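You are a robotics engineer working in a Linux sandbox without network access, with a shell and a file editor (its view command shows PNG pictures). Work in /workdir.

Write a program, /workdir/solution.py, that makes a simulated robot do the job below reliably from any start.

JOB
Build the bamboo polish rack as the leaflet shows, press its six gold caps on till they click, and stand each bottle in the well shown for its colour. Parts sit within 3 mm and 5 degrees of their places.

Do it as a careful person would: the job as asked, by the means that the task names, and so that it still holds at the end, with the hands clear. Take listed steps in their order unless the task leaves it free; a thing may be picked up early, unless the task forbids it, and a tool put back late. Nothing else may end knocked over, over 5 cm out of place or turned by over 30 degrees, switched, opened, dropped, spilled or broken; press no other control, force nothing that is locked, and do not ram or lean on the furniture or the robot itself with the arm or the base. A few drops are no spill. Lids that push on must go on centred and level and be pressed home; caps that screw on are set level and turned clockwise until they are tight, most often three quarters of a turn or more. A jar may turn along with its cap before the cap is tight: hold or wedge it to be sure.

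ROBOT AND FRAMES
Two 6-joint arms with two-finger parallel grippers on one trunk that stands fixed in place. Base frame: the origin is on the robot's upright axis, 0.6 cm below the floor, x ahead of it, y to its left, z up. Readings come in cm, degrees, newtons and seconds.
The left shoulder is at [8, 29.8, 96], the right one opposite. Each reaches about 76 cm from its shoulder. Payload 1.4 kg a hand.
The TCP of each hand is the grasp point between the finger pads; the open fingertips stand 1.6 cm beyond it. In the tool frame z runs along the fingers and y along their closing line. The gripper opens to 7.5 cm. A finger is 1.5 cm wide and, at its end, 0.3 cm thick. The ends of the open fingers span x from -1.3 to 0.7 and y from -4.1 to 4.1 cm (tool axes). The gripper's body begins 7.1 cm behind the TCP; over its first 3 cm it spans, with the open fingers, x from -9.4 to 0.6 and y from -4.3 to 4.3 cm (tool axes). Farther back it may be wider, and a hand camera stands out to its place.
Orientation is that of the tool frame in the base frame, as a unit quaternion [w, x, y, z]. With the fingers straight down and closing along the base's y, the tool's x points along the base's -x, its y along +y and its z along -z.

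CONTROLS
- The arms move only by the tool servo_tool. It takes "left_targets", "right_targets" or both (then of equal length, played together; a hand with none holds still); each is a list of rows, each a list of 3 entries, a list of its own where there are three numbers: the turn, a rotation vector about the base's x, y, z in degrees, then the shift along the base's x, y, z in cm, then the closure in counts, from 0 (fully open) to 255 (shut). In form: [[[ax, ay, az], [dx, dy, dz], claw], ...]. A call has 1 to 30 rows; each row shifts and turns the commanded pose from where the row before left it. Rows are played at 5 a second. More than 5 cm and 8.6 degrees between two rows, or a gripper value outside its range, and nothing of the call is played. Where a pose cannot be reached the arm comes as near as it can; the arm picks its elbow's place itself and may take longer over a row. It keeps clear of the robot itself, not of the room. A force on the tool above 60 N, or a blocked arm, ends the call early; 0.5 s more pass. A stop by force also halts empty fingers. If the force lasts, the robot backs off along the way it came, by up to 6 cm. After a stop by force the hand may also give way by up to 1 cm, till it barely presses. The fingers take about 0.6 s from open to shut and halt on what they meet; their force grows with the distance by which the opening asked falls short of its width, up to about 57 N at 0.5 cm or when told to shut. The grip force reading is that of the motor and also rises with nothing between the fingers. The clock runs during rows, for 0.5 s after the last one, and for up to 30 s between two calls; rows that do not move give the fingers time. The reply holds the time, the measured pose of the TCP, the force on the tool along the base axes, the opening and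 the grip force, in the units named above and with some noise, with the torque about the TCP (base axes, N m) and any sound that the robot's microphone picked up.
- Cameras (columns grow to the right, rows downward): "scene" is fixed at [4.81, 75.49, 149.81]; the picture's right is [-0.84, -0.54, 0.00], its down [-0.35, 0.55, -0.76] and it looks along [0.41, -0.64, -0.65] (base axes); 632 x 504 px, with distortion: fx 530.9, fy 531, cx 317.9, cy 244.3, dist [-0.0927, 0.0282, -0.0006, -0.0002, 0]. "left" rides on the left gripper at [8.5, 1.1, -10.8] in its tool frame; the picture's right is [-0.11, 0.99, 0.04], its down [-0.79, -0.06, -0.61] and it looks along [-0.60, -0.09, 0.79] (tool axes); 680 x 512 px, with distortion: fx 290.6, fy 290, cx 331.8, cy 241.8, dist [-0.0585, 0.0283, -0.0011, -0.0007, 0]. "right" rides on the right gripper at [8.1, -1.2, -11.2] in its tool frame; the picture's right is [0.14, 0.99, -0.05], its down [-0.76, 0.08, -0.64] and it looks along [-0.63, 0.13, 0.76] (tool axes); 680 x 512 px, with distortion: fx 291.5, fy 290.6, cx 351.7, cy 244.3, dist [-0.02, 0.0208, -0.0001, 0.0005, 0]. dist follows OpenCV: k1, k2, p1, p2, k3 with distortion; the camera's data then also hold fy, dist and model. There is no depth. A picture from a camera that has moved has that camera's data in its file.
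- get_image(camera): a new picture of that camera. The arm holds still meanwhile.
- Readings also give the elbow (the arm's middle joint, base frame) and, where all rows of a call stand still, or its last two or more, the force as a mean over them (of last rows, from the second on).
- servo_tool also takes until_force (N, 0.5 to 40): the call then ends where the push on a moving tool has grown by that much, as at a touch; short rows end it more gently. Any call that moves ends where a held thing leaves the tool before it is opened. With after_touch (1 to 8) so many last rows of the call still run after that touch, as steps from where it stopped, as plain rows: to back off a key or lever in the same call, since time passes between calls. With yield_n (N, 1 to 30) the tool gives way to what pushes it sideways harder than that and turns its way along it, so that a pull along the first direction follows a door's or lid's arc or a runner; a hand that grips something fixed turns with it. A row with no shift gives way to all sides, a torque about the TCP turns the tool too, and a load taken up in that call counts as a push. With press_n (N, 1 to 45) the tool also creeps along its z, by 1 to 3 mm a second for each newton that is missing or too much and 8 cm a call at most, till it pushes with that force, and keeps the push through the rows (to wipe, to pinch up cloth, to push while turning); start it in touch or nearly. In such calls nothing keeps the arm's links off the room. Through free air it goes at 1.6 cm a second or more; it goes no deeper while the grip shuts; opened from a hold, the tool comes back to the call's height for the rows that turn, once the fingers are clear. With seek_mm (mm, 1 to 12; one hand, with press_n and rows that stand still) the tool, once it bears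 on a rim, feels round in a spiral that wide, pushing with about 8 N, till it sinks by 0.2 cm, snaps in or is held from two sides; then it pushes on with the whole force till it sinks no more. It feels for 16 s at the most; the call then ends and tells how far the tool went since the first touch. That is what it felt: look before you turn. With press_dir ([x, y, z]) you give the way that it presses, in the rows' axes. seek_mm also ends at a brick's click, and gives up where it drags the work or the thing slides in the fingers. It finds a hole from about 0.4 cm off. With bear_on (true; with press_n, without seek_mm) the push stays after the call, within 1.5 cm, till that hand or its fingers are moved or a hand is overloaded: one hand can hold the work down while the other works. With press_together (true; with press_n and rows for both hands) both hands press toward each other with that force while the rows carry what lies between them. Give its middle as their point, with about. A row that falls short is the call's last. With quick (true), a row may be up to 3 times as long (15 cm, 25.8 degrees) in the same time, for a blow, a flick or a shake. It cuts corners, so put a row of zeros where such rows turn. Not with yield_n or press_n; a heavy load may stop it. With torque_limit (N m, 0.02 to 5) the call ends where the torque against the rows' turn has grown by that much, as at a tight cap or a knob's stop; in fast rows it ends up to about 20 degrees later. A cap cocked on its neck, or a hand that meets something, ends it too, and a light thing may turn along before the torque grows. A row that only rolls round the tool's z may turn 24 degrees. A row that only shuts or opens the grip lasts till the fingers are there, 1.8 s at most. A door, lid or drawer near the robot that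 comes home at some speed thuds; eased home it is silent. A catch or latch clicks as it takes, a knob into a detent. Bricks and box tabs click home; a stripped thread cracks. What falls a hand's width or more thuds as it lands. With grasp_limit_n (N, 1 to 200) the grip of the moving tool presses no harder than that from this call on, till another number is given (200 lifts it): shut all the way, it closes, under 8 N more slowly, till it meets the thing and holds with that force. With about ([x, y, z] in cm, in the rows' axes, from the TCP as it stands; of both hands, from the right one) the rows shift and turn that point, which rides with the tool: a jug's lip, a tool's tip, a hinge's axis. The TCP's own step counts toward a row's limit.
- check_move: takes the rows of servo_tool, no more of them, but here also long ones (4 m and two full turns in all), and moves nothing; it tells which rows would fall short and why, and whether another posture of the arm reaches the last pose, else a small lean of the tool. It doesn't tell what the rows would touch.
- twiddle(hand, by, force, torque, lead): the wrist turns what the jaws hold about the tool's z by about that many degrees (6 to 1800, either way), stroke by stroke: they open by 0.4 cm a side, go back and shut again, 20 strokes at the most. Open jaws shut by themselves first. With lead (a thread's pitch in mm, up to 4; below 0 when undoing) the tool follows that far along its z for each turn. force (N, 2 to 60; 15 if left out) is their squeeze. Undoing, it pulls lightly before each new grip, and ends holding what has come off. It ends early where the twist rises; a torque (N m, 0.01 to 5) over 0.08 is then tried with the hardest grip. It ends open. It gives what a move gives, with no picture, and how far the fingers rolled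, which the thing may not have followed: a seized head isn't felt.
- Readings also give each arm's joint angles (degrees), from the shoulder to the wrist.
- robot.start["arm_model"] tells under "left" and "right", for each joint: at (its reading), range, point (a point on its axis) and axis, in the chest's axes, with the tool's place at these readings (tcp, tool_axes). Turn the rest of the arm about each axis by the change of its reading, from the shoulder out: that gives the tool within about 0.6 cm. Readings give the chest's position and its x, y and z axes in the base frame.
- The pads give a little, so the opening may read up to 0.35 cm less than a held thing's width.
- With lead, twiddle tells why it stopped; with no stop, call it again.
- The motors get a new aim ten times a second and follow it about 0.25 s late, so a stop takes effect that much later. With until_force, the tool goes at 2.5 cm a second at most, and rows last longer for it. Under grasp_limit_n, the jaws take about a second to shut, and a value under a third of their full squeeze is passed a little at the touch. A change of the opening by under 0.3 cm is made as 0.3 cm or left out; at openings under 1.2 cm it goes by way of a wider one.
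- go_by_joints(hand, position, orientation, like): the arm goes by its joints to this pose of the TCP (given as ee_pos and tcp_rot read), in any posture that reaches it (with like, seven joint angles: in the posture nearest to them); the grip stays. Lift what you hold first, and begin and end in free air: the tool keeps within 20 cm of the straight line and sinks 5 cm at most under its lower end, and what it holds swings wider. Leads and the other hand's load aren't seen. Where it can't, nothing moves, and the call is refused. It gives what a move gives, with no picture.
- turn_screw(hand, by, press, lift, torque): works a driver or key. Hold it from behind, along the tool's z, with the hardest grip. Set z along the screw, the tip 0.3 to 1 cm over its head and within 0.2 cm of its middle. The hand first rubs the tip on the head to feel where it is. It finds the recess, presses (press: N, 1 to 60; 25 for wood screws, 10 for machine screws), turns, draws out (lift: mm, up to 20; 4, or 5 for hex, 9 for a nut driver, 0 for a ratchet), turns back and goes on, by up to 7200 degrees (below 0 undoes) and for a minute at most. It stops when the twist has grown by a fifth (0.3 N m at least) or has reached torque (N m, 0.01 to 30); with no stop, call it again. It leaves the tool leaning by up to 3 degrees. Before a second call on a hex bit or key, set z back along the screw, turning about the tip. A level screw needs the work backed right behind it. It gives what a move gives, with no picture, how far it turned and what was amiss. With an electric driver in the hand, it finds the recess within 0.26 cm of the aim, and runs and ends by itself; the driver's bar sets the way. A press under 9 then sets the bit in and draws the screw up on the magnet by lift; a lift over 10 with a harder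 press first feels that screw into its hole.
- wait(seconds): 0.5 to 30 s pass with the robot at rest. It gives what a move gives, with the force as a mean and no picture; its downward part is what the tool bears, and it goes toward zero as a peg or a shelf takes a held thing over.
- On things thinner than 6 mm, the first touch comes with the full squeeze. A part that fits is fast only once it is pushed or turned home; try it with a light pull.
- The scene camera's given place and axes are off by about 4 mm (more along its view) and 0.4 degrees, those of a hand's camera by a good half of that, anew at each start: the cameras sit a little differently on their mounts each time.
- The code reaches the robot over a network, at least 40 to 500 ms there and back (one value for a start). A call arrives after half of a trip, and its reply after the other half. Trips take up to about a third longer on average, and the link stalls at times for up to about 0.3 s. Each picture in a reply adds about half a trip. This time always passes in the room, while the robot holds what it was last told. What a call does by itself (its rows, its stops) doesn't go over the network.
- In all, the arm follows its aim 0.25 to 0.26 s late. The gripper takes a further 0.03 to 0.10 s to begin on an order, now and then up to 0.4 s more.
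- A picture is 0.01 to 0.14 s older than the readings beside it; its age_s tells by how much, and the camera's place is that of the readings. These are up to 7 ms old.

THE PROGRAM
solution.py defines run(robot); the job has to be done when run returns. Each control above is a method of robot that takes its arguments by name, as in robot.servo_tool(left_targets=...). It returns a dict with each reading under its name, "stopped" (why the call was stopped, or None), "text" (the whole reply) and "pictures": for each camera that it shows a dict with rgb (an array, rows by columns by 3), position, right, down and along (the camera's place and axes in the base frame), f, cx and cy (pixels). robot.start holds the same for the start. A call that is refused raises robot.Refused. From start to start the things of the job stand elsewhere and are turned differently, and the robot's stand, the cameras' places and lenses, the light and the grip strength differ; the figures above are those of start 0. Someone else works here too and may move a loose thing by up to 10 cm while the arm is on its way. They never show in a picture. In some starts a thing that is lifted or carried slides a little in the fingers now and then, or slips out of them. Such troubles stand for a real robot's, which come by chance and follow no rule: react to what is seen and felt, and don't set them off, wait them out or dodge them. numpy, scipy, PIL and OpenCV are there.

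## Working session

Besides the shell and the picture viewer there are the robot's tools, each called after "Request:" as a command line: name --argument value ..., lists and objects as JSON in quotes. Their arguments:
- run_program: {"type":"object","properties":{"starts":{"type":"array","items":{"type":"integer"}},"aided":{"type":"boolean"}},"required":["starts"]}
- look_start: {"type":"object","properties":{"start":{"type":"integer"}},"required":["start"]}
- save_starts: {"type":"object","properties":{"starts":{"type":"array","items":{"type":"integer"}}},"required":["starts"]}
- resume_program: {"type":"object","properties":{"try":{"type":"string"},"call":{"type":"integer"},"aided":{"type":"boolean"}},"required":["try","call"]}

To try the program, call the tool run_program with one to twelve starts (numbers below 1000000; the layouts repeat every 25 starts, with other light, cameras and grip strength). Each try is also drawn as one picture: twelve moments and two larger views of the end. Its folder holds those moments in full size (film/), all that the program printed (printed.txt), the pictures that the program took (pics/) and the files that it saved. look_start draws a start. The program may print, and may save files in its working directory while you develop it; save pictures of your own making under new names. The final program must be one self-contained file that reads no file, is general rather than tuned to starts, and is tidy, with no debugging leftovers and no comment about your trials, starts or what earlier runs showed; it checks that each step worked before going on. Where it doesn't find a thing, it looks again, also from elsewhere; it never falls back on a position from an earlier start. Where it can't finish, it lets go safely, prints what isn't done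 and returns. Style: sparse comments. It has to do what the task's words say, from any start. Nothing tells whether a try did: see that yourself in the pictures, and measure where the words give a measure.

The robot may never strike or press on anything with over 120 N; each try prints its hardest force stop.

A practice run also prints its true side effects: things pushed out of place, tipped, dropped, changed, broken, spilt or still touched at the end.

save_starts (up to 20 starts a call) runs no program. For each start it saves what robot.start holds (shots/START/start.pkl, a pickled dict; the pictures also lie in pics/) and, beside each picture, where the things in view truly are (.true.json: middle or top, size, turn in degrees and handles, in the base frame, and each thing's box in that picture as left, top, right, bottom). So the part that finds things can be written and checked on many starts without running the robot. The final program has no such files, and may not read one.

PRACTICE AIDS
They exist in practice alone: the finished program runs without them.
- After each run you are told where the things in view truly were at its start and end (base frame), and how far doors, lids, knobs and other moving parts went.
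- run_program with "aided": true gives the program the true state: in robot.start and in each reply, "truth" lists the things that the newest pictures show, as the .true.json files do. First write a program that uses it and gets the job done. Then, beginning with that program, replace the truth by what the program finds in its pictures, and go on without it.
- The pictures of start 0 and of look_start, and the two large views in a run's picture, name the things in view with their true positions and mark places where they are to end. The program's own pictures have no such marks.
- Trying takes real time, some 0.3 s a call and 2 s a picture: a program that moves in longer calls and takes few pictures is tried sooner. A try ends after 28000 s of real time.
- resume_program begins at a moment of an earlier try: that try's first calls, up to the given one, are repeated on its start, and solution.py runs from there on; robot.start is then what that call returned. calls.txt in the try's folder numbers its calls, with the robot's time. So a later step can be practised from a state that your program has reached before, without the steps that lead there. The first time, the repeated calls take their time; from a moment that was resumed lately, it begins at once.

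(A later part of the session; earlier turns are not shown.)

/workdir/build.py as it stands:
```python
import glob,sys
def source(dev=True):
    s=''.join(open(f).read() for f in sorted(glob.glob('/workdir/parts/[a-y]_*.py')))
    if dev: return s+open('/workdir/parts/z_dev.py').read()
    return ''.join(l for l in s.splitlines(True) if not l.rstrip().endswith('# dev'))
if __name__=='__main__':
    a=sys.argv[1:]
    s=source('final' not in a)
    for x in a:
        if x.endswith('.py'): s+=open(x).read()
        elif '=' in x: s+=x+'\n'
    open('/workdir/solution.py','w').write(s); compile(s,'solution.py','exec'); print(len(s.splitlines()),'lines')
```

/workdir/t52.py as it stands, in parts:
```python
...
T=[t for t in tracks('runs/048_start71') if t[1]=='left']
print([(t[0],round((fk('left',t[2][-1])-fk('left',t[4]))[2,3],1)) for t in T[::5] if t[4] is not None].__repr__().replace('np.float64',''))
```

Request:
run_program --starts '[147,150,152,153,154,155,157,160,173,174]'

```text
start 147: the program ran to its end; ended at 932 s after 579 calls; force stops 0; side effects: none; picture: runs/059_start147/film.png
truly, at the start (base frame, cm): rack base middle [47.4, 8.0, 75.6], turned -72.0 degrees; stepped side middle [49.2, 38.4, 79.9], turned -169.0 degrees; stepped side middle [53.9, 39.3, 79.9], turned -169.0 degrees; bamboo shelf middle [32.9, -22.0, 75.3], turned -79.0 degrees; gel polish bottle middle [29.3, 30.2, 78.0], turned -14.0 degrees; gel polish bottle middle [31.7, 19.8, 78.0], turned 95.0 degrees; gel polish bottle middle [46.2, 50.2, 78.0], turned -137.0 degrees; bamboo shelf middle [42.0, -26.6, 75.3], turned -78.0 degrees; gel polish bottle middle [26.3, 21.3, 78.0], turned -6.0 degrees; gel polish bottle middle [39.6, 24.3, 78.0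], turned -113.0 degrees; gel polish bottle middle [37.3, 49.7, 78.0], turned -57.0 degrees; bamboo shelf middle [50.8, -20.8, 75.3], turned -70.0 degrees; gel polish bottle middle [37.3, 33.2, 78.0], turned 22.0 degrees; gel polish bottle middle [28.6, 35.4, 78.0], turned 66.0 degrees; gel polish bottle middle [33.4, 39.8, 78.0], turned 22.0 degrees; locking cap middle [54.9, -37.6, 75.5], turned -23.0 degrees
truly, at the end (base frame, cm): rack base middle [40.1, 5.1, 75.6], turned -92.0 degrees; stepped side middle [39.6, -3.6, 80.1], turned -92.0 degrees; stepped side middle [40.4, 13.8, 80.1], turned -92.0 degrees; bamboo shelf middle [35.3, 5.3, 78.6], turned 87.0 degrees; gel polish bottle middle [35.6, 9.9, 81.7], turned -17.0 degrees; gel polish bottle middle [35.3, 5.3, 81.7], turned 30.0 degrees; gel polish bottle middle [35.2, 0.6, 81.7], turned 115.0 degrees; bamboo shelf middle [40.0, 5.1, 81.0], turned 88.0 degrees; gel polish bottle middle [40.2, 9.8, 84.1], turned -7.0 degrees; gel polish bottle middle [39.9, 5.2, 84.1], turned 173.0 degrees; gel polish bottle middle [39.7, 0.5, 84.1], turned -168.0 degrees; bamboo shelf middle [44.6, 4.9, 83.4], turned 88.0 degrees; gel polish bottle middle [44.8, 9.6, 86.5], turned -10.0 degrees; gel polish bottle middle [44.6, 4.9, 86.5], turned -10.0 degrees; gel polish bottle middle [44.4, 0.2, 86.5], turned -53.0 degrees; locking cap middle [44.3, -3.8, 84.7], turned 29.0 degrees
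pending 0 silent 0

start 150: the program ran to its end; ended at 910 s after 587 calls; force stops 0; side effects: none; picture: runs/059_start150/film.png
truly, at the start (base frame, cm): rack base middle [52.5, 11.2, 76.0], turned -95.0 degrees; stepped side middle [55.8, 33.6, 80.4], turned 172.0 degrees; stepped side middle [60.8, 32.9, 80.4], turned 172.0 degrees; bamboo shelf middle [39.2, -20.6, 75.7], turned -85.0 degrees; gel polish bottle middle [30.8, 42.7, 78.5], turned -165.0 degrees; gel polish bottle middle [50.8, 44.0, 78.5], turned -157.0 degrees; gel polish bottle middle [38.9, 40.6, 78.5], turned 64.0 degrees; bamboo shelf middle [48.3, -20.8, 75.7], turned -79.0 degrees; gel polish bottle middle [44.3, 26.9, 78.5], turned 14.0 degrees; gel polish bottle middle [38.1, 16.7, 78.5], turned -96.0 degrees; gel polish bottle middle [30.0, 16.4, 78.5], turned -70.0 degrees; bamboo shelf middle [57.1, -18.7, 75.7], turned -88.0 degrees; gel polish bottle middle [33.3, 33.1, 78.5], turned 95.0 degrees; gel polish bottle middle [31.8, 26.7, 78.5], turned -74.0 degrees; gel polish bottle middle [33.7, 13.2, 78.5], turned -72.0 degrees; locking cap middle [62.9, -26.2, 75.9], turned 175.0 degrees
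truly, at the end (base frame, cm): rack base middle [43.0, 14.2, 76.0], turned -106.0 degrees; stepped side middle [40.5, 5.6, 80.6], turned -106.0 degrees; stepped side middle [45.4, 23.0, 80.6], turned -106.0 degrees; bamboo shelf middle [38.3, 15.6, 79.1], turned -106.0 degrees; gel polish bottle middle [39.5, 20.3, 82.3], turned 148.0 degrees; gel polish bottle middle [38.3, 15.6, 82.3], turned 161.0 degrees; gel polish bottle middle [37.0, 11.0, 82.3], turned 24.0 degrees; bamboo shelf middle [42.9, 14.3, 81.6], turned -106.0 degrees; gel polish bottle middle [44.3, 18.9, 84.8], turned -3.0 degrees; gel polish bottle middle [43.0, 14.3, 84.8], turned -89.0 degrees; gel polish bottle middle [41.6, 9.7, 84.8], turned -67.0 degrees; bamboo shelf middle [47.5, 13.0, 84.1], turned -106.0 degrees; gel polish bottle middle [48.8, 17.6, 87.3], turned 70.0 degrees; gel polish bottle middle [47.5, 13.0, 87.3], turned -90.0 degrees; gel polish bottle middle [46.2, 8.4, 87.3], turned -77.0 degrees; locking cap middle [45.4, 23.0, 82.9], turned -48.0 degrees
Trying again: a part isn't where it was.
pending 0 silent 0

start 152: the program ran to its end; ended at 885 s after 568 calls; force stops 0; side effects: none; picture: runs/059_start152/film.png
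truly, at the start (base frame, cm): rack base middle [46.5, -9.7, 75.8], turned -71.0 degrees; stepped side middle [49.4, 19.6, 80.1], turned 152.0 degrees; stepped side middle [53.7, 17.4, 80.1], turned 152.0 degrees; bamboo shelf middle [32.1, -35.0, 75.6], turned -95.0 degrees; gel polish bottle middle [40.5, 20.4, 78.3], turned 133.0 degrees; gel polish bottle middle [41.8, 37.5, 78.3], turned -129.0 degrees; gel polish bottle middle [31.2, 20.0, 78.3], turned 59.0 degrees; bamboo shelf middle [41.0, -36.3, 75.6], turned -84.0 degrees; gel polish bottle middle [45.2, 22.9, 78.3], turned -33.0 degrees; gel polish bottle middle [29.0, 28.2, 78.3], turned -97.0 degrees; gel polish bottle middle [29.9, 5.6, 78.3], turned 138.0 degrees; bamboo shelf middle [49.9, -34.9, 75.6], turned -98.0 degrees; gel polish bottle middle [32.4, 11.2, 78.3], turned -143.0 degrees; gel polish bottle middle [45.6, 32.2, 78.3], turned 1.0 degrees; gel polish bottle middle [28.4, 14.8, 78.3], turned 31.0 degrees; locking cap middle [68.8, -38.8, 75.8], turned 115.0 degrees
truly, at the end (base frame, cm): rack base middle [39.8, -7.0, 75.8], turned -78.0 degrees; stepped side middle [41.6, -15.6, 80.3], turned -78.0 degrees; stepped side middle [38.0, 1.5, 80.3], turned -78.0 degrees; bamboo shelf middle [35.1, -8.0, 78.9], turned 102.0 degrees; gel polish bottle middle [34.2, -3.4, 81.9], turned 85.0 degrees; gel polish bottle middle [35.1, -8.1, 81.9], turned 139.0 degrees; gel polish bottle middle [36.1, -12.6, 81.9], turned 26.0 degrees; bamboo shelf middle [39.7, -7.0, 81.3], turned 102.0 degrees; gel polish bottle middle [38.7, -2.5, 84.4], turned -79.0 degrees; gel polish bottle middle [39.7, -7.1, 84.4], turned 109.0 degrees; gel polish bottle middle [40.7, -11.6, 84.4], turned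 94.0 degrees; bamboo shelf middle [44.3, -6.1, 83.7], turned -78.0 degrees; gel polish bottle middle [43.3, -1.5, 86.8], turned -160.0 degrees; gel polish bottle middle [44.3, -6.1, 86.8], turned -58.0 degrees; gel polish bottle middle [45.3, -10.6, 86.8], turned -4.0 degrees; locking cap middle [33.4, 0.6, 80.2], turned -176.0 degrees
pending 0 silent 0

start 153: the program ran to its end; ended at 1085 s after 649 calls; force stops 0; side effects: none; picture: runs/059_start153/film.png
truly, at the start (base frame, cm): rack base middle [49.2, 2.7, 75.9], turned -91.0 degrees; stepped side middle [54.9, 29.1, 80.2], turned -176.0 degrees; stepped side middle [59.7, 30.7, 80.2], turned 5.0 degrees; bamboo shelf middle [39.4, -29.7, 75.6], turned -84.0 degrees; gel polish bottle middle [39.3, 42.6, 78.4], turned -72.0 degrees; gel polish bottle middle [26.2, 37.2, 78.4], turned 141.0 degrees; gel polish bottle middle [32.4, 22.6, 78.4], turned 63.0 degrees; bamboo shelf middle [45.8, -24.8, 75.6], turned -76.0 degrees; gel polish bottle middle [39.5, 37.7, 78.4], turned -15.0 degrees; gel polish bottle middle [33.0, 9.6, 78.4], turned -87.0 degrees; gel polish bottle middle [37.9, 32.4, 78.4], turned -76.0 degrees; bamboo shelf middle [55.2, -25.1, 75.6], turned -73.0 degrees; gel polish bottle middle [50.9, 41.7, 78.4], turned -125.0 degrees; gel polish bottle middle [37.2, 11.8, 78.4], turned -110.0 degrees; gel polish bottle middle [41.3, 20.0, 78.4], turned 111.0 degrees; locking cap middle [65.4, -38.6, 75.8], turned 39.0 degrees
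truly, at the end (base frame, cm): rack base middle [39.4, 3.5, 75.9], turned -90.0 degrees; stepped side middle [39.4, -5.4, 80.4], turned -90.0 degrees; stepped side middle [39.4, 12.3, 80.4], turned -90.0 degrees; bamboo shelf middle [34.6, 3.5, 78.9], turned 90.0 degrees; gel polish bottle middle [34.7, 8.2, 82.0], turned -171.0 degrees; gel polish bottle middle [34.7, 3.5, 82.0], turned 138.0 degrees; gel polish bottle middle [34.6, -1.2, 82.0], turned 0.0 degrees; bamboo shelf middle [39.3, 3.5, 81.4], turned 90.0 degrees; gel polish bottle middle [39.3, 8.2, 84.5], turned -95.0 degrees; gel polish bottle middle [39.3, 3.5, 84.5], turned -120.0 degrees; gel polish bottle middle [39.3, -1.3, 84.5], turned -156.0 degrees; bamboo shelf middle [44.0, 3.5, 83.8], turned 90.0 degrees; gel polish bottle middle [44.0, 8.1, 86.9], turned 176.0 degrees; gel polish bottle middle [44.0, 3.4, 86.9], turned -125.0 degrees; gel polish bottle middle [44.0, -1.2, 86.9], turned 78.0 degrees; locking cap middle [39.4, 12.3, 82.7], turned 66.0 degrees
pending 0 silent 0

start 154: the program ran to its end; ended at 928 s after 600 calls; force stops 0; side effects: none; picture: runs/059_start154/film.png
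truly, at the start (base frame, cm): rack base middle [50.5, -3.1, 76.2], turned -78.0 degrees; stepped side middle [53.5, 24.1, 80.6], turned 160.0 degrees; stepped side middle [58.1, 22.4, 80.6], turned 160.0 degrees; bamboo shelf middle [35.3, -37.6, 75.9], turned -74.0 degrees; gel polish bottle middle [31.8, 27.0, 78.7], turned -92.0 degrees; gel polish bottle middle [36.6, 23.4, 78.7], turned 134.0 degrees; gel polish bottle middle [37.5, 8.6, 78.7], turned -114.0 degrees; bamboo shelf middle [43.4, -32.5, 75.9], turned -83.0 degrees; gel polish bottle middle [29.0, 11.5, 78.7], turned -86.0 degrees; gel polish bottle middle [38.2, 14.6, 78.7], turned 40.0 degrees; gel polish bottle middle [46.4, 39.4, 78.7], turned 125.0 degrees; bamboo shelf middle [51.0, -31.6, 75.9], turned -88.0 degrees; gel polish bottle middle [36.6, 31.0, 78.7], turned 84.0 degrees; gel polish bottle middle [30.3, -2.0, 78.7], turned 71.0 degrees; gel polish bottle middle [37.2, 38.6, 78.7], turned 161.0 degrees; locking cap middle [61.6, -37.7, 76.1], turned -120.0 degrees
truly, at the end (base frame, cm): rack base middle [39.7, -6.2, 76.2], turned -79.0 degrees; stepped side middle [41.4, -14.9, 80.7], turned -79.0 degrees; stepped side middle [37.9, 2.5, 80.7], turned -79.0 degrees; bamboo shelf middle [34.9, -7.1, 79.3], turned 101.0 degrees; gel polish bottle middle [34.0, -2.5, 82.4], turned -164.0 degrees; gel polish bottle middle [34.9, -7.2, 82.4], turned 71.0 degrees; gel polish bottle middle [35.9, -11.8, 82.4], turned -146.0 degrees; bamboo shelf middle [39.6, -6.2, 81.7], turned 101.0 degrees; gel polish bottle middle [38.6, -1.6, 84.8], turned -118.0 degrees; gel polish bottle middle [39.6, -6.2, 84.8], turned 22.0 degrees; gel polish bottle middle [40.5, -10.9, 84.8], turned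 48.0 degrees; bamboo shelf middle [44.2, -5.3, 84.2], turned 101.0 degrees; gel polish bottle middle [43.3, -0.6, 87.3], turned 53.0 degrees; gel polish bottle middle [44.2, -5.3, 87.3], turned 81.0 degrees; gel polish bottle middle [45.2, -9.8, 87.3], turned 61.0 degrees; locking cap middle [46.1, -14.0, 85.5], turned -81.0 degrees
pending 0 silent 0

start 155: the program ran to its end; ended at 1071 s after 691 calls; force stops 0; side effects: none; picture: runs/059_start155/film.png
truly, at the start (base frame, cm): rack base middle [53.5, 11.1, 74.9], turned -70.0 degrees; stepped side middle [57.6, 37.4, 79.3], turned -152.0 degrees; stepped side middle [62.0, 39.6, 79.3], turned -153.0 degrees; bamboo shelf middle [40.4, -24.6, 74.7], turned -90.0 degrees; gel polish bottle middle [36.5, 17.7, 77.4], turned -104.0 degrees; gel polish bottle middle [36.9, 26.2, 77.4], turned -176.0 degrees; gel polish bottle middle [34.2, 46.8, 77.4], turned 2.0 degrees; bamboo shelf middle [51.9, -21.0, 74.7], turned -79.0 degrees; gel polish bottle middle [49.7, 52.0, 77.4], turned -6.0 degrees; gel polish bottle middle [42.0, 39.8, 77.4], turned -124.0 degrees; gel polish bottle middle [35.4, -0.9, 77.4], turned 62.0 degrees; bamboo shelf middle [59.7, -18.7, 74.7], turned -77.0 degrees; gel polish bottle middle [33.4, 21.2, 77.4], turned 41.0 degrees; gel polish bottle middle [38.9, 32.3, 77.4], turned 87.0 degrees; gel polish bottle middle [33.8, 34.0, 77.4], turned 75.0 degrees; locking cap middle [65.2, -30.7, 74.9], turned 131.0 degrees
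truly, at the end (base frame, cm): rack base middle [40.6, 17.2, 74.9], turned -87.0 degrees; stepped side middle [41.1, 8.4, 79.4], turned -86.0 degrees; stepped side middle [40.0, 26.0, 79.4], turned -87.0 degrees; bamboo shelf middle [35.8, 16.9, 78.0], turned -87.0 degrees; gel polish bottle middle [35.5, 21.6, 81.1], turned -87.0 degrees; gel polish bottle middle [35.9, 16.9, 81.1], turned -161.0 degrees; gel polish bottle middle [36.1, 12.2, 81.1], turned -96.0 degrees; bamboo shelf middle [40.5, 17.2, 80.4], turned 93.0 degrees; gel polish bottle middle [40.3, 21.9, 83.5], turned -35.0 degrees; gel polish bottle middle [40.5, 17.2, 83.5], turned -139.0 degrees; gel polish bottle middle [40.8, 12.5, 83.5], turned 33.0 degrees; bamboo shelf middle [45.2, 17.5, 82.8], turned 93.0 degrees; gel polish bottle middle [45.0, 22.2, 85.9], turned 32.0 degrees; gel polish bottle middle [45.2, 17.5, 85.9], turned 60.0 degrees; gel polish bottle middle [45.5, 12.8, 85.9], turned 32.0 degrees; locking cap middle [45.8, 8.7, 84.2], turned -165.0 degrees
pending 0 silent 0

start 157: the program ran to its end; ended at 978 s after 586 calls; force stops 0; side effects: none; picture: runs/059_start157/film.png
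truly, at the start (base frame, cm): rack base middle [46.4, -1.1, 76.2], turned -84.0 degrees; stepped side middle [49.1, 29.8, 80.7], turned -152.0 degrees; stepped side middle [53.5, 32.2, 80.7], turned -152.0 degrees; bamboo shelf middle [34.1, -30.3, 76.0], turned -78.0 degrees; gel polish bottle middle [33.6, 24.7, 78.8], turned -46.0 degrees; gel polish bottle middle [40.4, 25.4, 78.8], turned -87.0 degrees; gel polish bottle middle [24.8, 37.5, 78.8], turned -130.0 degrees; bamboo shelf middle [41.4, -27.6, 76.0], turned -85.0 degrees; gel polish bottle middle [36.3, 40.2, 78.8], turned -169.0 degrees; gel polish bottle middle [31.9, 14.8, 78.8], turned 59.0 degrees; gel polish bottle middle [31.5, 32.6, 78.8], turned -25.0 degrees; bamboo shelf middle [49.0, -27.0, 76.0], turned -88.0 degrees; gel polish bottle middle [25.3, 14.4, 78.8], turned -155.0 degrees; gel polish bottle middle [28.3, 29.2, 78.8], turned 166.0 degrees; gel polish bottle middle [41.1, 34.0, 78.8], turned 47.0 degrees; locking cap middle [28.8, -15.0, 76.1], turned -7.0 degrees
truly, at the end (base frame, cm): rack base middle [41.1, -1.2, 76.2], turned -92.0 degrees; stepped side middle [40.7, -10.3, 80.9], turned -92.0 degrees; stepped side middle [41.4, 8.0, 80.9], turned -92.0 degrees; bamboo shelf middle [36.1, -1.0, 79.4], turned 88.0 degrees; gel polish bottle middle [36.3, 3.9, 82.6], turned -110.0 degrees; gel polish bottle middle [36.1, -1.0, 82.6], turned -156.0 degrees; gel polish bottle middle [35.9, -5.9, 82.6], turned 169.0 degrees; bamboo shelf middle [41.0, -1.2, 81.9], turned 88.0 degrees; gel polish bottle middle [41.2, 3.7, 85.1], turned 99.0 degrees; gel polish bottle middle [40.9, -1.2, 85.1], turned 1.0 degrees; gel polish bottle middle [40.8, -6.1, 85.1], turned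 -132.0 degrees; bamboo shelf middle [45.9, -1.3, 84.5], turned -92.0 degrees; gel polish bottle middle [46.1, 3.6, 87.7], turned -155.0 degrees; gel polish bottle middle [45.8, -1.3, 87.7], turned 46.0 degrees; gel polish bottle middle [45.7, -6.3, 87.7], turned -11.0 degrees; locking cap middle [46.3, 7.8, 85.8], turned 22.0 degrees
Trying again: a part isn't where it was.
pending 0 silent 0

start 160: the program ran to its end; ended at 845 s after 549 calls; force stops 0; side effects: none; picture: runs/059_start160/film.png
truly, at the start (base frame, cm): rack base middle [39.8, -3.5, 75.0], turned -100.0 degrees; stepped side middle [44.3, 24.0, 79.4], turned 169.0 degrees; stepped side middle [49.1, 23.1, 79.4], turned 169.0 degrees; bamboo shelf middle [24.2, -31.9, 74.8], turned -90.0 degrees; gel polish bottle middle [29.6, 34.2, 77.5], turned -10.0 degrees; gel polish bottle middle [21.5, 30.4, 77.5], turned 23.0 degrees; gel polish bottle middle [29.3, 39.3, 77.5], turned -132.0 degrees; bamboo shelf middle [31.3, -31.5, 74.8], turned -86.0 degrees; gel polish bottle middle [43.3, 38.1, 77.5], turned -38.0 degrees; gel polish bottle middle [36.5, 39.9, 77.5], turned -50.0 degrees; gel polish bottle middle [24.9, 11.6, 77.5], turned 15.0 degrees; bamboo shelf middle [39.1, -32.5, 74.8], turned -78.0 degrees; gel polish bottle middle [21.3, 19.5, 77.5], turned 19.0 degrees; gel polish bottle middle [24.0, 24.6, 77.5], turned 85.0 degrees; gel polish bottle middle [32.2, 15.4, 77.5], turned -63.0 degrees; locking cap middle [51.5, -21.4, 74.9], turned 32.0 degrees
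truly, at the end (base frame, cm): rack base middle [40.0, -2.2, 75.0], turned -94.0 degrees; stepped side middle [39.3, -11.1, 79.6], turned -94.0 degrees; stepped side middle [40.5, 6.6, 79.6], turned -94.0 degrees; bamboo shelf middle [35.1, -1.9, 78.1], turned 86.0 degrees; gel polish bottle middle [35.4, 2.8, 81.2], turned -103.0 degrees; gel polish bottle middle [35.1, -1.9, 81.2], turned -40.0 degrees; gel polish bottle middle [34.8, -6.6, 81.2], turned 121.0 degrees; bamboo shelf middle [39.9, -2.3, 80.6], turned 86.0 degrees; gel polish bottle middle [40.2, 2.4, 83.7], turned -130.0 degrees; gel polish bottle middle [39.9, -2.3, 83.7], turned -156.0 degrees; gel polish bottle middle [39.6, -7.0, 83.7], turned 2.0 degrees; bamboo shelf middle [44.6, -2.6, 83.0], turned 86.0 degrees; gel polish bottle middle [44.9, 2.1, 86.1], turned -15.0 degrees; gel polish bottle middle [44.6, -2.6, 86.1], turned 142.0 degrees; gel polish bottle middle [44.2, -7.3, 86.1], turned -99.0 degrees; locking cap middle [40.5, 6.6, 81.9], turned 23.0 degrees
pending 0 silent 0

start 173: the program ran to its end; ended at 1160 s after 631 calls; force stops 0; side effects: none; picture: runs/059_start173/film.png
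truly, at the start (base frame, cm): rack base middle [52.1, 10.3, 75.2], turned -75.0 degrees; stepped side middle [54.8, 38.7, 79.6], turned -143.0 degrees; stepped side middle [58.7, 41.7, 79.6], turned -143.0 degrees; bamboo shelf middle [38.2, -17.9, 75.0], turned -89.0 degrees; gel polish bottle middle [30.4, 33.3, 77.7], turned 59.0 degrees; gel polish bottle middle [43.9, 35.6, 77.7], turned 62.0 degrees; gel polish bottle middle [48.3, 30.8, 77.7], turned 136.0 degrees; bamboo shelf middle [46.9, -19.3, 75.0], turned -83.0 degrees; gel polish bottle middle [29.5, 25.4, 77.7], turned -173.0 degrees; gel polish bottle middle [33.9, 15.7, 77.7], turned -56.0 degrees; gel polish bottle middle [38.4, 48.9, 77.7], turned -27.0 degrees; bamboo shelf middle [54.3, -14.8, 75.0], turned -82.0 degrees; gel polish bottle middle [35.9, 42.2, 77.7], turned 97.0 degrees; gel polish bottle middle [41.6, 53.1, 77.7], turned 173.0 degrees; gel polish bottle middle [36.6, 24.6, 77.7], turned 138.0 degrees; locking cap middle [75.8, -22.0, 75.1], turned 141.0 degrees
truly, at the end (base frame, cm): rack base middle [41.2, 16.4, 75.2], turned -91.0 degrees; stepped side middle [41.0, 7.5, 79.8], turned -91.0 degrees; stepped side middle [41.3, 25.4, 79.8], turned -91.0 degrees; bamboo shelf middle [36.3, 16.6, 78.3], turned -91.0 degrees; gel polish bottle middle [36.5, 21.4, 81.5], turned 62.0 degrees; gel polish bottle middle [36.4, 16.6, 81.5], turned 62.0 degrees; gel polish bottle middle [36.3, 11.8, 81.5], turned 58.0 degrees; bamboo shelf middle [41.1, 16.5, 80.8], turned -91.0 degrees; gel polish bottle middle [41.3, 21.3, 83.9], turned -166.0 degrees; gel polish bottle middle [41.2, 16.5, 83.9], turned -29.0 degrees; gel polish bottle middle [41.1, 11.7, 83.9], turned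 -41.0 degrees; bamboo shelf middle [45.9, 16.4, 83.3], turned -91.0 degrees; gel polish bottle middle [45.9, 21.1, 86.4], turned 69.0 degrees; gel polish bottle middle [45.9, 16.3, 86.4], turned 108.0 degrees; gel polish bottle middle [45.8, 11.6, 86.4], turned 126.0 degrees; locking cap middle [36.2, 7.6, 79.7], turned -175.0 degrees
Trying again: a part isn't where it was.
Trying again: a part isn't where it was.
pending 0 silent 0

start 174: the program ran to its end; ended at 1073 s after 619 calls; force stops 0; side effects: none; picture: runs/059_start174/film.png
truly, at the start (base frame, cm): rack base middle [49.2, -7.6, 75.9], turned -89.0 degrees; stepped side middle [53.8, 16.8, 80.4], turned -179.0 degrees; stepped side middle [58.9, 16.9, 80.4], turned -179.0 degrees; bamboo shelf middle [30.9, -33.5, 75.6], turned -84.0 degrees; gel polish bottle middle [41.0, 14.3, 78.5], turned -83.0 degrees; gel polish bottle middle [38.1, 38.3, 78.5], turned -63.0 degrees; gel polish bottle middle [31.6, 14.9, 78.5], turned -142.0 degrees; bamboo shelf middle [37.8, -32.6, 75.6], turned -84.0 degrees; gel polish bottle middle [50.6, 32.5, 78.5], turned -106.0 degrees; gel polish bottle middle [38.2, 22.7, 78.5], turned 152.0 degrees; gel polish bottle middle [32.8, 4.9, 78.5], turned 132.0 degrees; bamboo shelf middle [48.4, -32.3, 75.6], turned -88.0 degrees; gel polish bottle middle [37.0, 9.7, 78.5], turned -10.0 degrees; gel polish bottle middle [32.4, 31.3, 78.5], turned -34.0 degrees; gel polish bottle middle [31.3, 19.3, 78.5], turned -125.0 degrees; locking cap middle [68.3, -42.2, 75.8], turned -106.0 degrees
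truly, at the end (base frame, cm): rack base middle [41.3, -4.9, 75.9], turned -83.0 degrees; stepped side middle [42.4, -14.0, 80.6], turned -83.0 degrees; stepped side middle [40.1, 4.2, 80.6], turned -83.0 degrees; bamboo shelf middle [36.4, -5.5, 79.0], turned 97.0 degrees; gel polish bottle middle [35.8, -0.7, 82.3], turned -142.0 degrees; gel polish bottle middle [36.4, -5.6, 82.3], turned -143.0 degrees; gel polish bottle middle [36.9, -10.4, 82.3], turned -167.0 degrees; bamboo shelf middle [41.2, -4.9, 81.6], turned 97.0 degrees; gel polish bottle middle [40.6, -0.1, 84.8], turned 175.0 degrees; gel polish bottle middle [41.2, -5.0, 84.8], turned 102.0 degrees; gel polish bottle middle [41.8, -9.8, 84.8], turned 107.0 degrees; bamboo shelf middle [46.0, -4.3, 84.1], turned 97.0 degrees; gel polish bottle middle [45.4, 0.5, 87.3], turned -36.0 degrees; gel polish bottle middle [46.1, -4.3, 87.3], turned -112.0 degrees; gel polish bottle middle [46.6, -9.2, 87.3], turned -99.0 degrees; locking cap middle [37.5, -14.6, 80.4], turned -128.0 degrees
pending 0 silent 0
```

```bash
cd /workdir; for r in runs/059_*; do echo "== $r snaps $(grep -c 'heard: snap' $r/out.txt) maxpress $(grep ' press ' $r/out.txt | awk '{print $5}' | sort -n | tail -1) presses $(grep -c ' press ' $r/out.txt)"; grep -E "TROUBLE|MISFIT|GONE|resync|refound (cap|bottle|side|shelf|base)" $r/out.txt | sed -E 's/np.float64//g; s/ +/ /g' | cut -c1-100 | head -8; done
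```

```text
== runs/059_start147 snaps 6 maxpress 46 presses 7
[381] refound cap 16 [ 71.53 -24.44 0.71] [ 72.22 -24.08 -0.02] 0.29 []
== runs/059_start150 snaps 6 maxpress 20 presses 6
[187] MISFIT shelf
[221] GONE shelf 2 0.02
[221] TROUBLE a part isn't where it was
[228] refound shelf 2 [ 57.01 -18.55 0.54] [ 50.85 -17.77 -0.1 ] 0.16 []
== runs/059_start152 snaps 6 maxpress 39 presses 6
[191] MISFIT shelf
== runs/059_start153 snaps 6 maxpress 26 presses 6
[370] MISFIT cap
[410] refound cap 19 [ 73.58 -26.07 0.73] [ 77.35 -25.61 -0. ] 0.41 []
[431] refound cap 19 [ 72.43 -26.04 0.71] [ 75.76 -26.04 0.18] 0.37 []
[451] refound cap 19 [ 71.06 -26.16 0.7 ] [ 72.03 -25.76 0.06] 0.38 []
== runs/059_start154 snaps 6 maxpress 39 presses 6
== runs/059_start155 snaps 6 maxpress 46 presses 6
[136] MISFIT side
[226] refound shelf 1 [ 54.96 -19.75 0.54] [ 55.05 -19.77 -0. ] 0.11 []
[349] MISFIT cap
[488] refound cap 20 [ 71.65 -21.99 0.73] [ 71.78 -21.71 -0.17] 0.45 []
== runs/059_start157 snaps 6 maxpress 20 presses 6
[96] MISFIT side
[120] MISFIT side
[188] MISFIT shelf
[260] TROUBLE a part isn't where it was
[267] refound cap 15 [ 64.92 -23.77 0.76] [ 60.48 -15.15 0. ] 0.16 []
== runs/059_start160 snaps 6 maxpress 39 presses 6
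== runs/059_start173 snaps 6 maxpress 26 presses 6
[188] MISFIT shelf
[299] TROUBLE a part isn't where it was
[307] refound cap 16 [45.75 -2.28 0.7 ] [45.69 -2.34 -0. ] 0.35 []
[375] GONE cap 18 0.0
[375] TROUBLE a part isn't where it was
[382] refound cap 18 [66.8 -6.06 0.76] [62.18 1.98 -0.03] 0.02 []
[431] refound cap 20 [ 70.92 -22.8 0.74] [ 71.43 -23.14 -0.02] 0.04 []
== runs/059_start174 snaps 6 maxpress 26 presses 6
[185] MISFIT shelf
[220] MISFIT shelf
[425] MISFIT cap
```

```bash
cd /workdir && for r in 150:187 152:191 157:188 173:188 174:185 174:220 157:96 155:136; do n=${r#*:}; echo "== $r"; W=100 ./fl 059_start${r%:*} $((n-16)) $((n+16)) 30 | grep -E "CARRY| at |MISFIT|seated" | sed 's/ F .*//' | head -6; done
```

```text
== 150:187
[187] at [ 0.63 0.03 -0.24] [0.2 0.27 1.74]
[187] MISFIT shelf
[197] at [ 0.32 -0.79 0.03] [ 0.22 -0.02 0.49]
[198] at [-0.08 -0.02 0.07] [-0.18 -0.19 -0.03]
[201] seated [-0.33 0.35 -0.01 -0.09 0.03 -0.07] 0.93
[201] CARRY shelf 1 [1] right tilt 30 [0. 0. 1.07] 0.76 0.45 True
== 152:191
[175] seated [ 0.07 0.51 -0.1 -0.06 -0.07 -0.09] 0.94
[175] CARRY shelf 1 [2] right tilt 0 [0. 0. 0.85] 0.31 0.38 True
[191] at [1.9 0.23 0.21] [0.03 0.69 1.77]
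[191] MISFIT shelf
[201] at [-0.15 0.02 0.21] [-0.04 0.03 0.68]
[202] at [-0.22 0.11 -0.03] [-0.03 0.03 -0.02]
== 157:188
[172] seated [-0.11 0.28 0.18 0.04 0.11 -0.03] 0.89
[172] CARRY shelf 2 [2] right tilt 10 [0. 0. 0.95] 0.39 0.48 True
[188] at [1.56 0.43 0.31] [-0.03 0.4 1.83]
[188] MISFIT shelf
[197] at [-0.2 -0.47 0.05] [0.15 0.15 0.66]
[198] at [0.04 0.09 0.02] [-0. 0.11 -0.03]
== 173:188
[175] at [ 0.3 -0.93 -0.16] [0.28 0.11 0.65]
[176] at [0.08 0.05 0.22] [-0.01 0.01 0.03]
[179] seated [-0.15 0.16 0.08 -0.01 0.02 -0.05] 0.91
[179] CARRY shelf 1 [2] right tilt 40 [-2.39 0. 1.1 ] 1.1 0.79 True
[188] MISFIT shelf
[200] at [-0.02 -0.71 -0.25] [0.43 0.16 0.35]
== 174:185
[185] at [ 0.71 1.61 -0.38] [-0.41 0.27 2.15]
[185] MISFIT shelf
[199] at [ 0.24 -0.09 0.12] [0.11 0.09 0.94]
[200] at [-0. 0.18 0.05] [ 0.15 0.01 -0.06]
== 174:220
[220] at [ 2.43 0.46 -0.16] [-0.34 0.79 2.3 ]
[220] MISFIT shelf
[231] at [-0.03 -0.37 -0.28] [0.11 0.09 0.73]
[232] at [-0.09 0.06 -0.2 ] [ 0.13 0.06 -0.05]
[235] seated [ 0.4 0.46 -0.09 0.04 -0.04 -0.07] 0.93
[235] CARRY shelf 2 [2] right tilt 10 [0. 0. 0.95] 0.36 0.4 True
== 157:96
[84] CARRY side 4 [1] left tilt 40 [0. 2.25 3.62] 0.91 0.86 True
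[96] MISFIT side
[105] at [-6.25 0.4 -0.22] [-0.07 -0.58 0.02]
[106] at [ 0.15 0.3 -0.11] [ 0.08 -0.13 0.07]
[109] seated [-0.29 -0.27 -0.24 -0.04 -0.15 0.11] 0.76
[109] CARRY side 5 [-1] left tilt 20 [0. 2.25 3.62] 0.45 0.32 True
== 155:136
[123] CARRY side 4 [1] left tilt 30 [0. 2.15 3.47] 0.77 0.47 True
[136] MISFIT side
[149] at [-6. -0.31 -0.21] [ 0.03 -0.6 0.47]
[150] at [ 0.48 -0.5 0.24] [0.03 0.25 0.37]
```

```bash
cd /workdir && python3 build.py final && python3 lint.py && cp solution.py v/final_060.py && diff v/final_058.py solution.py; ls runs | grep -E "start(156|158|159|161|162|163|166|167|168|169)$"
```

```text
2462 lines
attrs never read []
2462
2445a2446
>                 self.done.add((action,))
```

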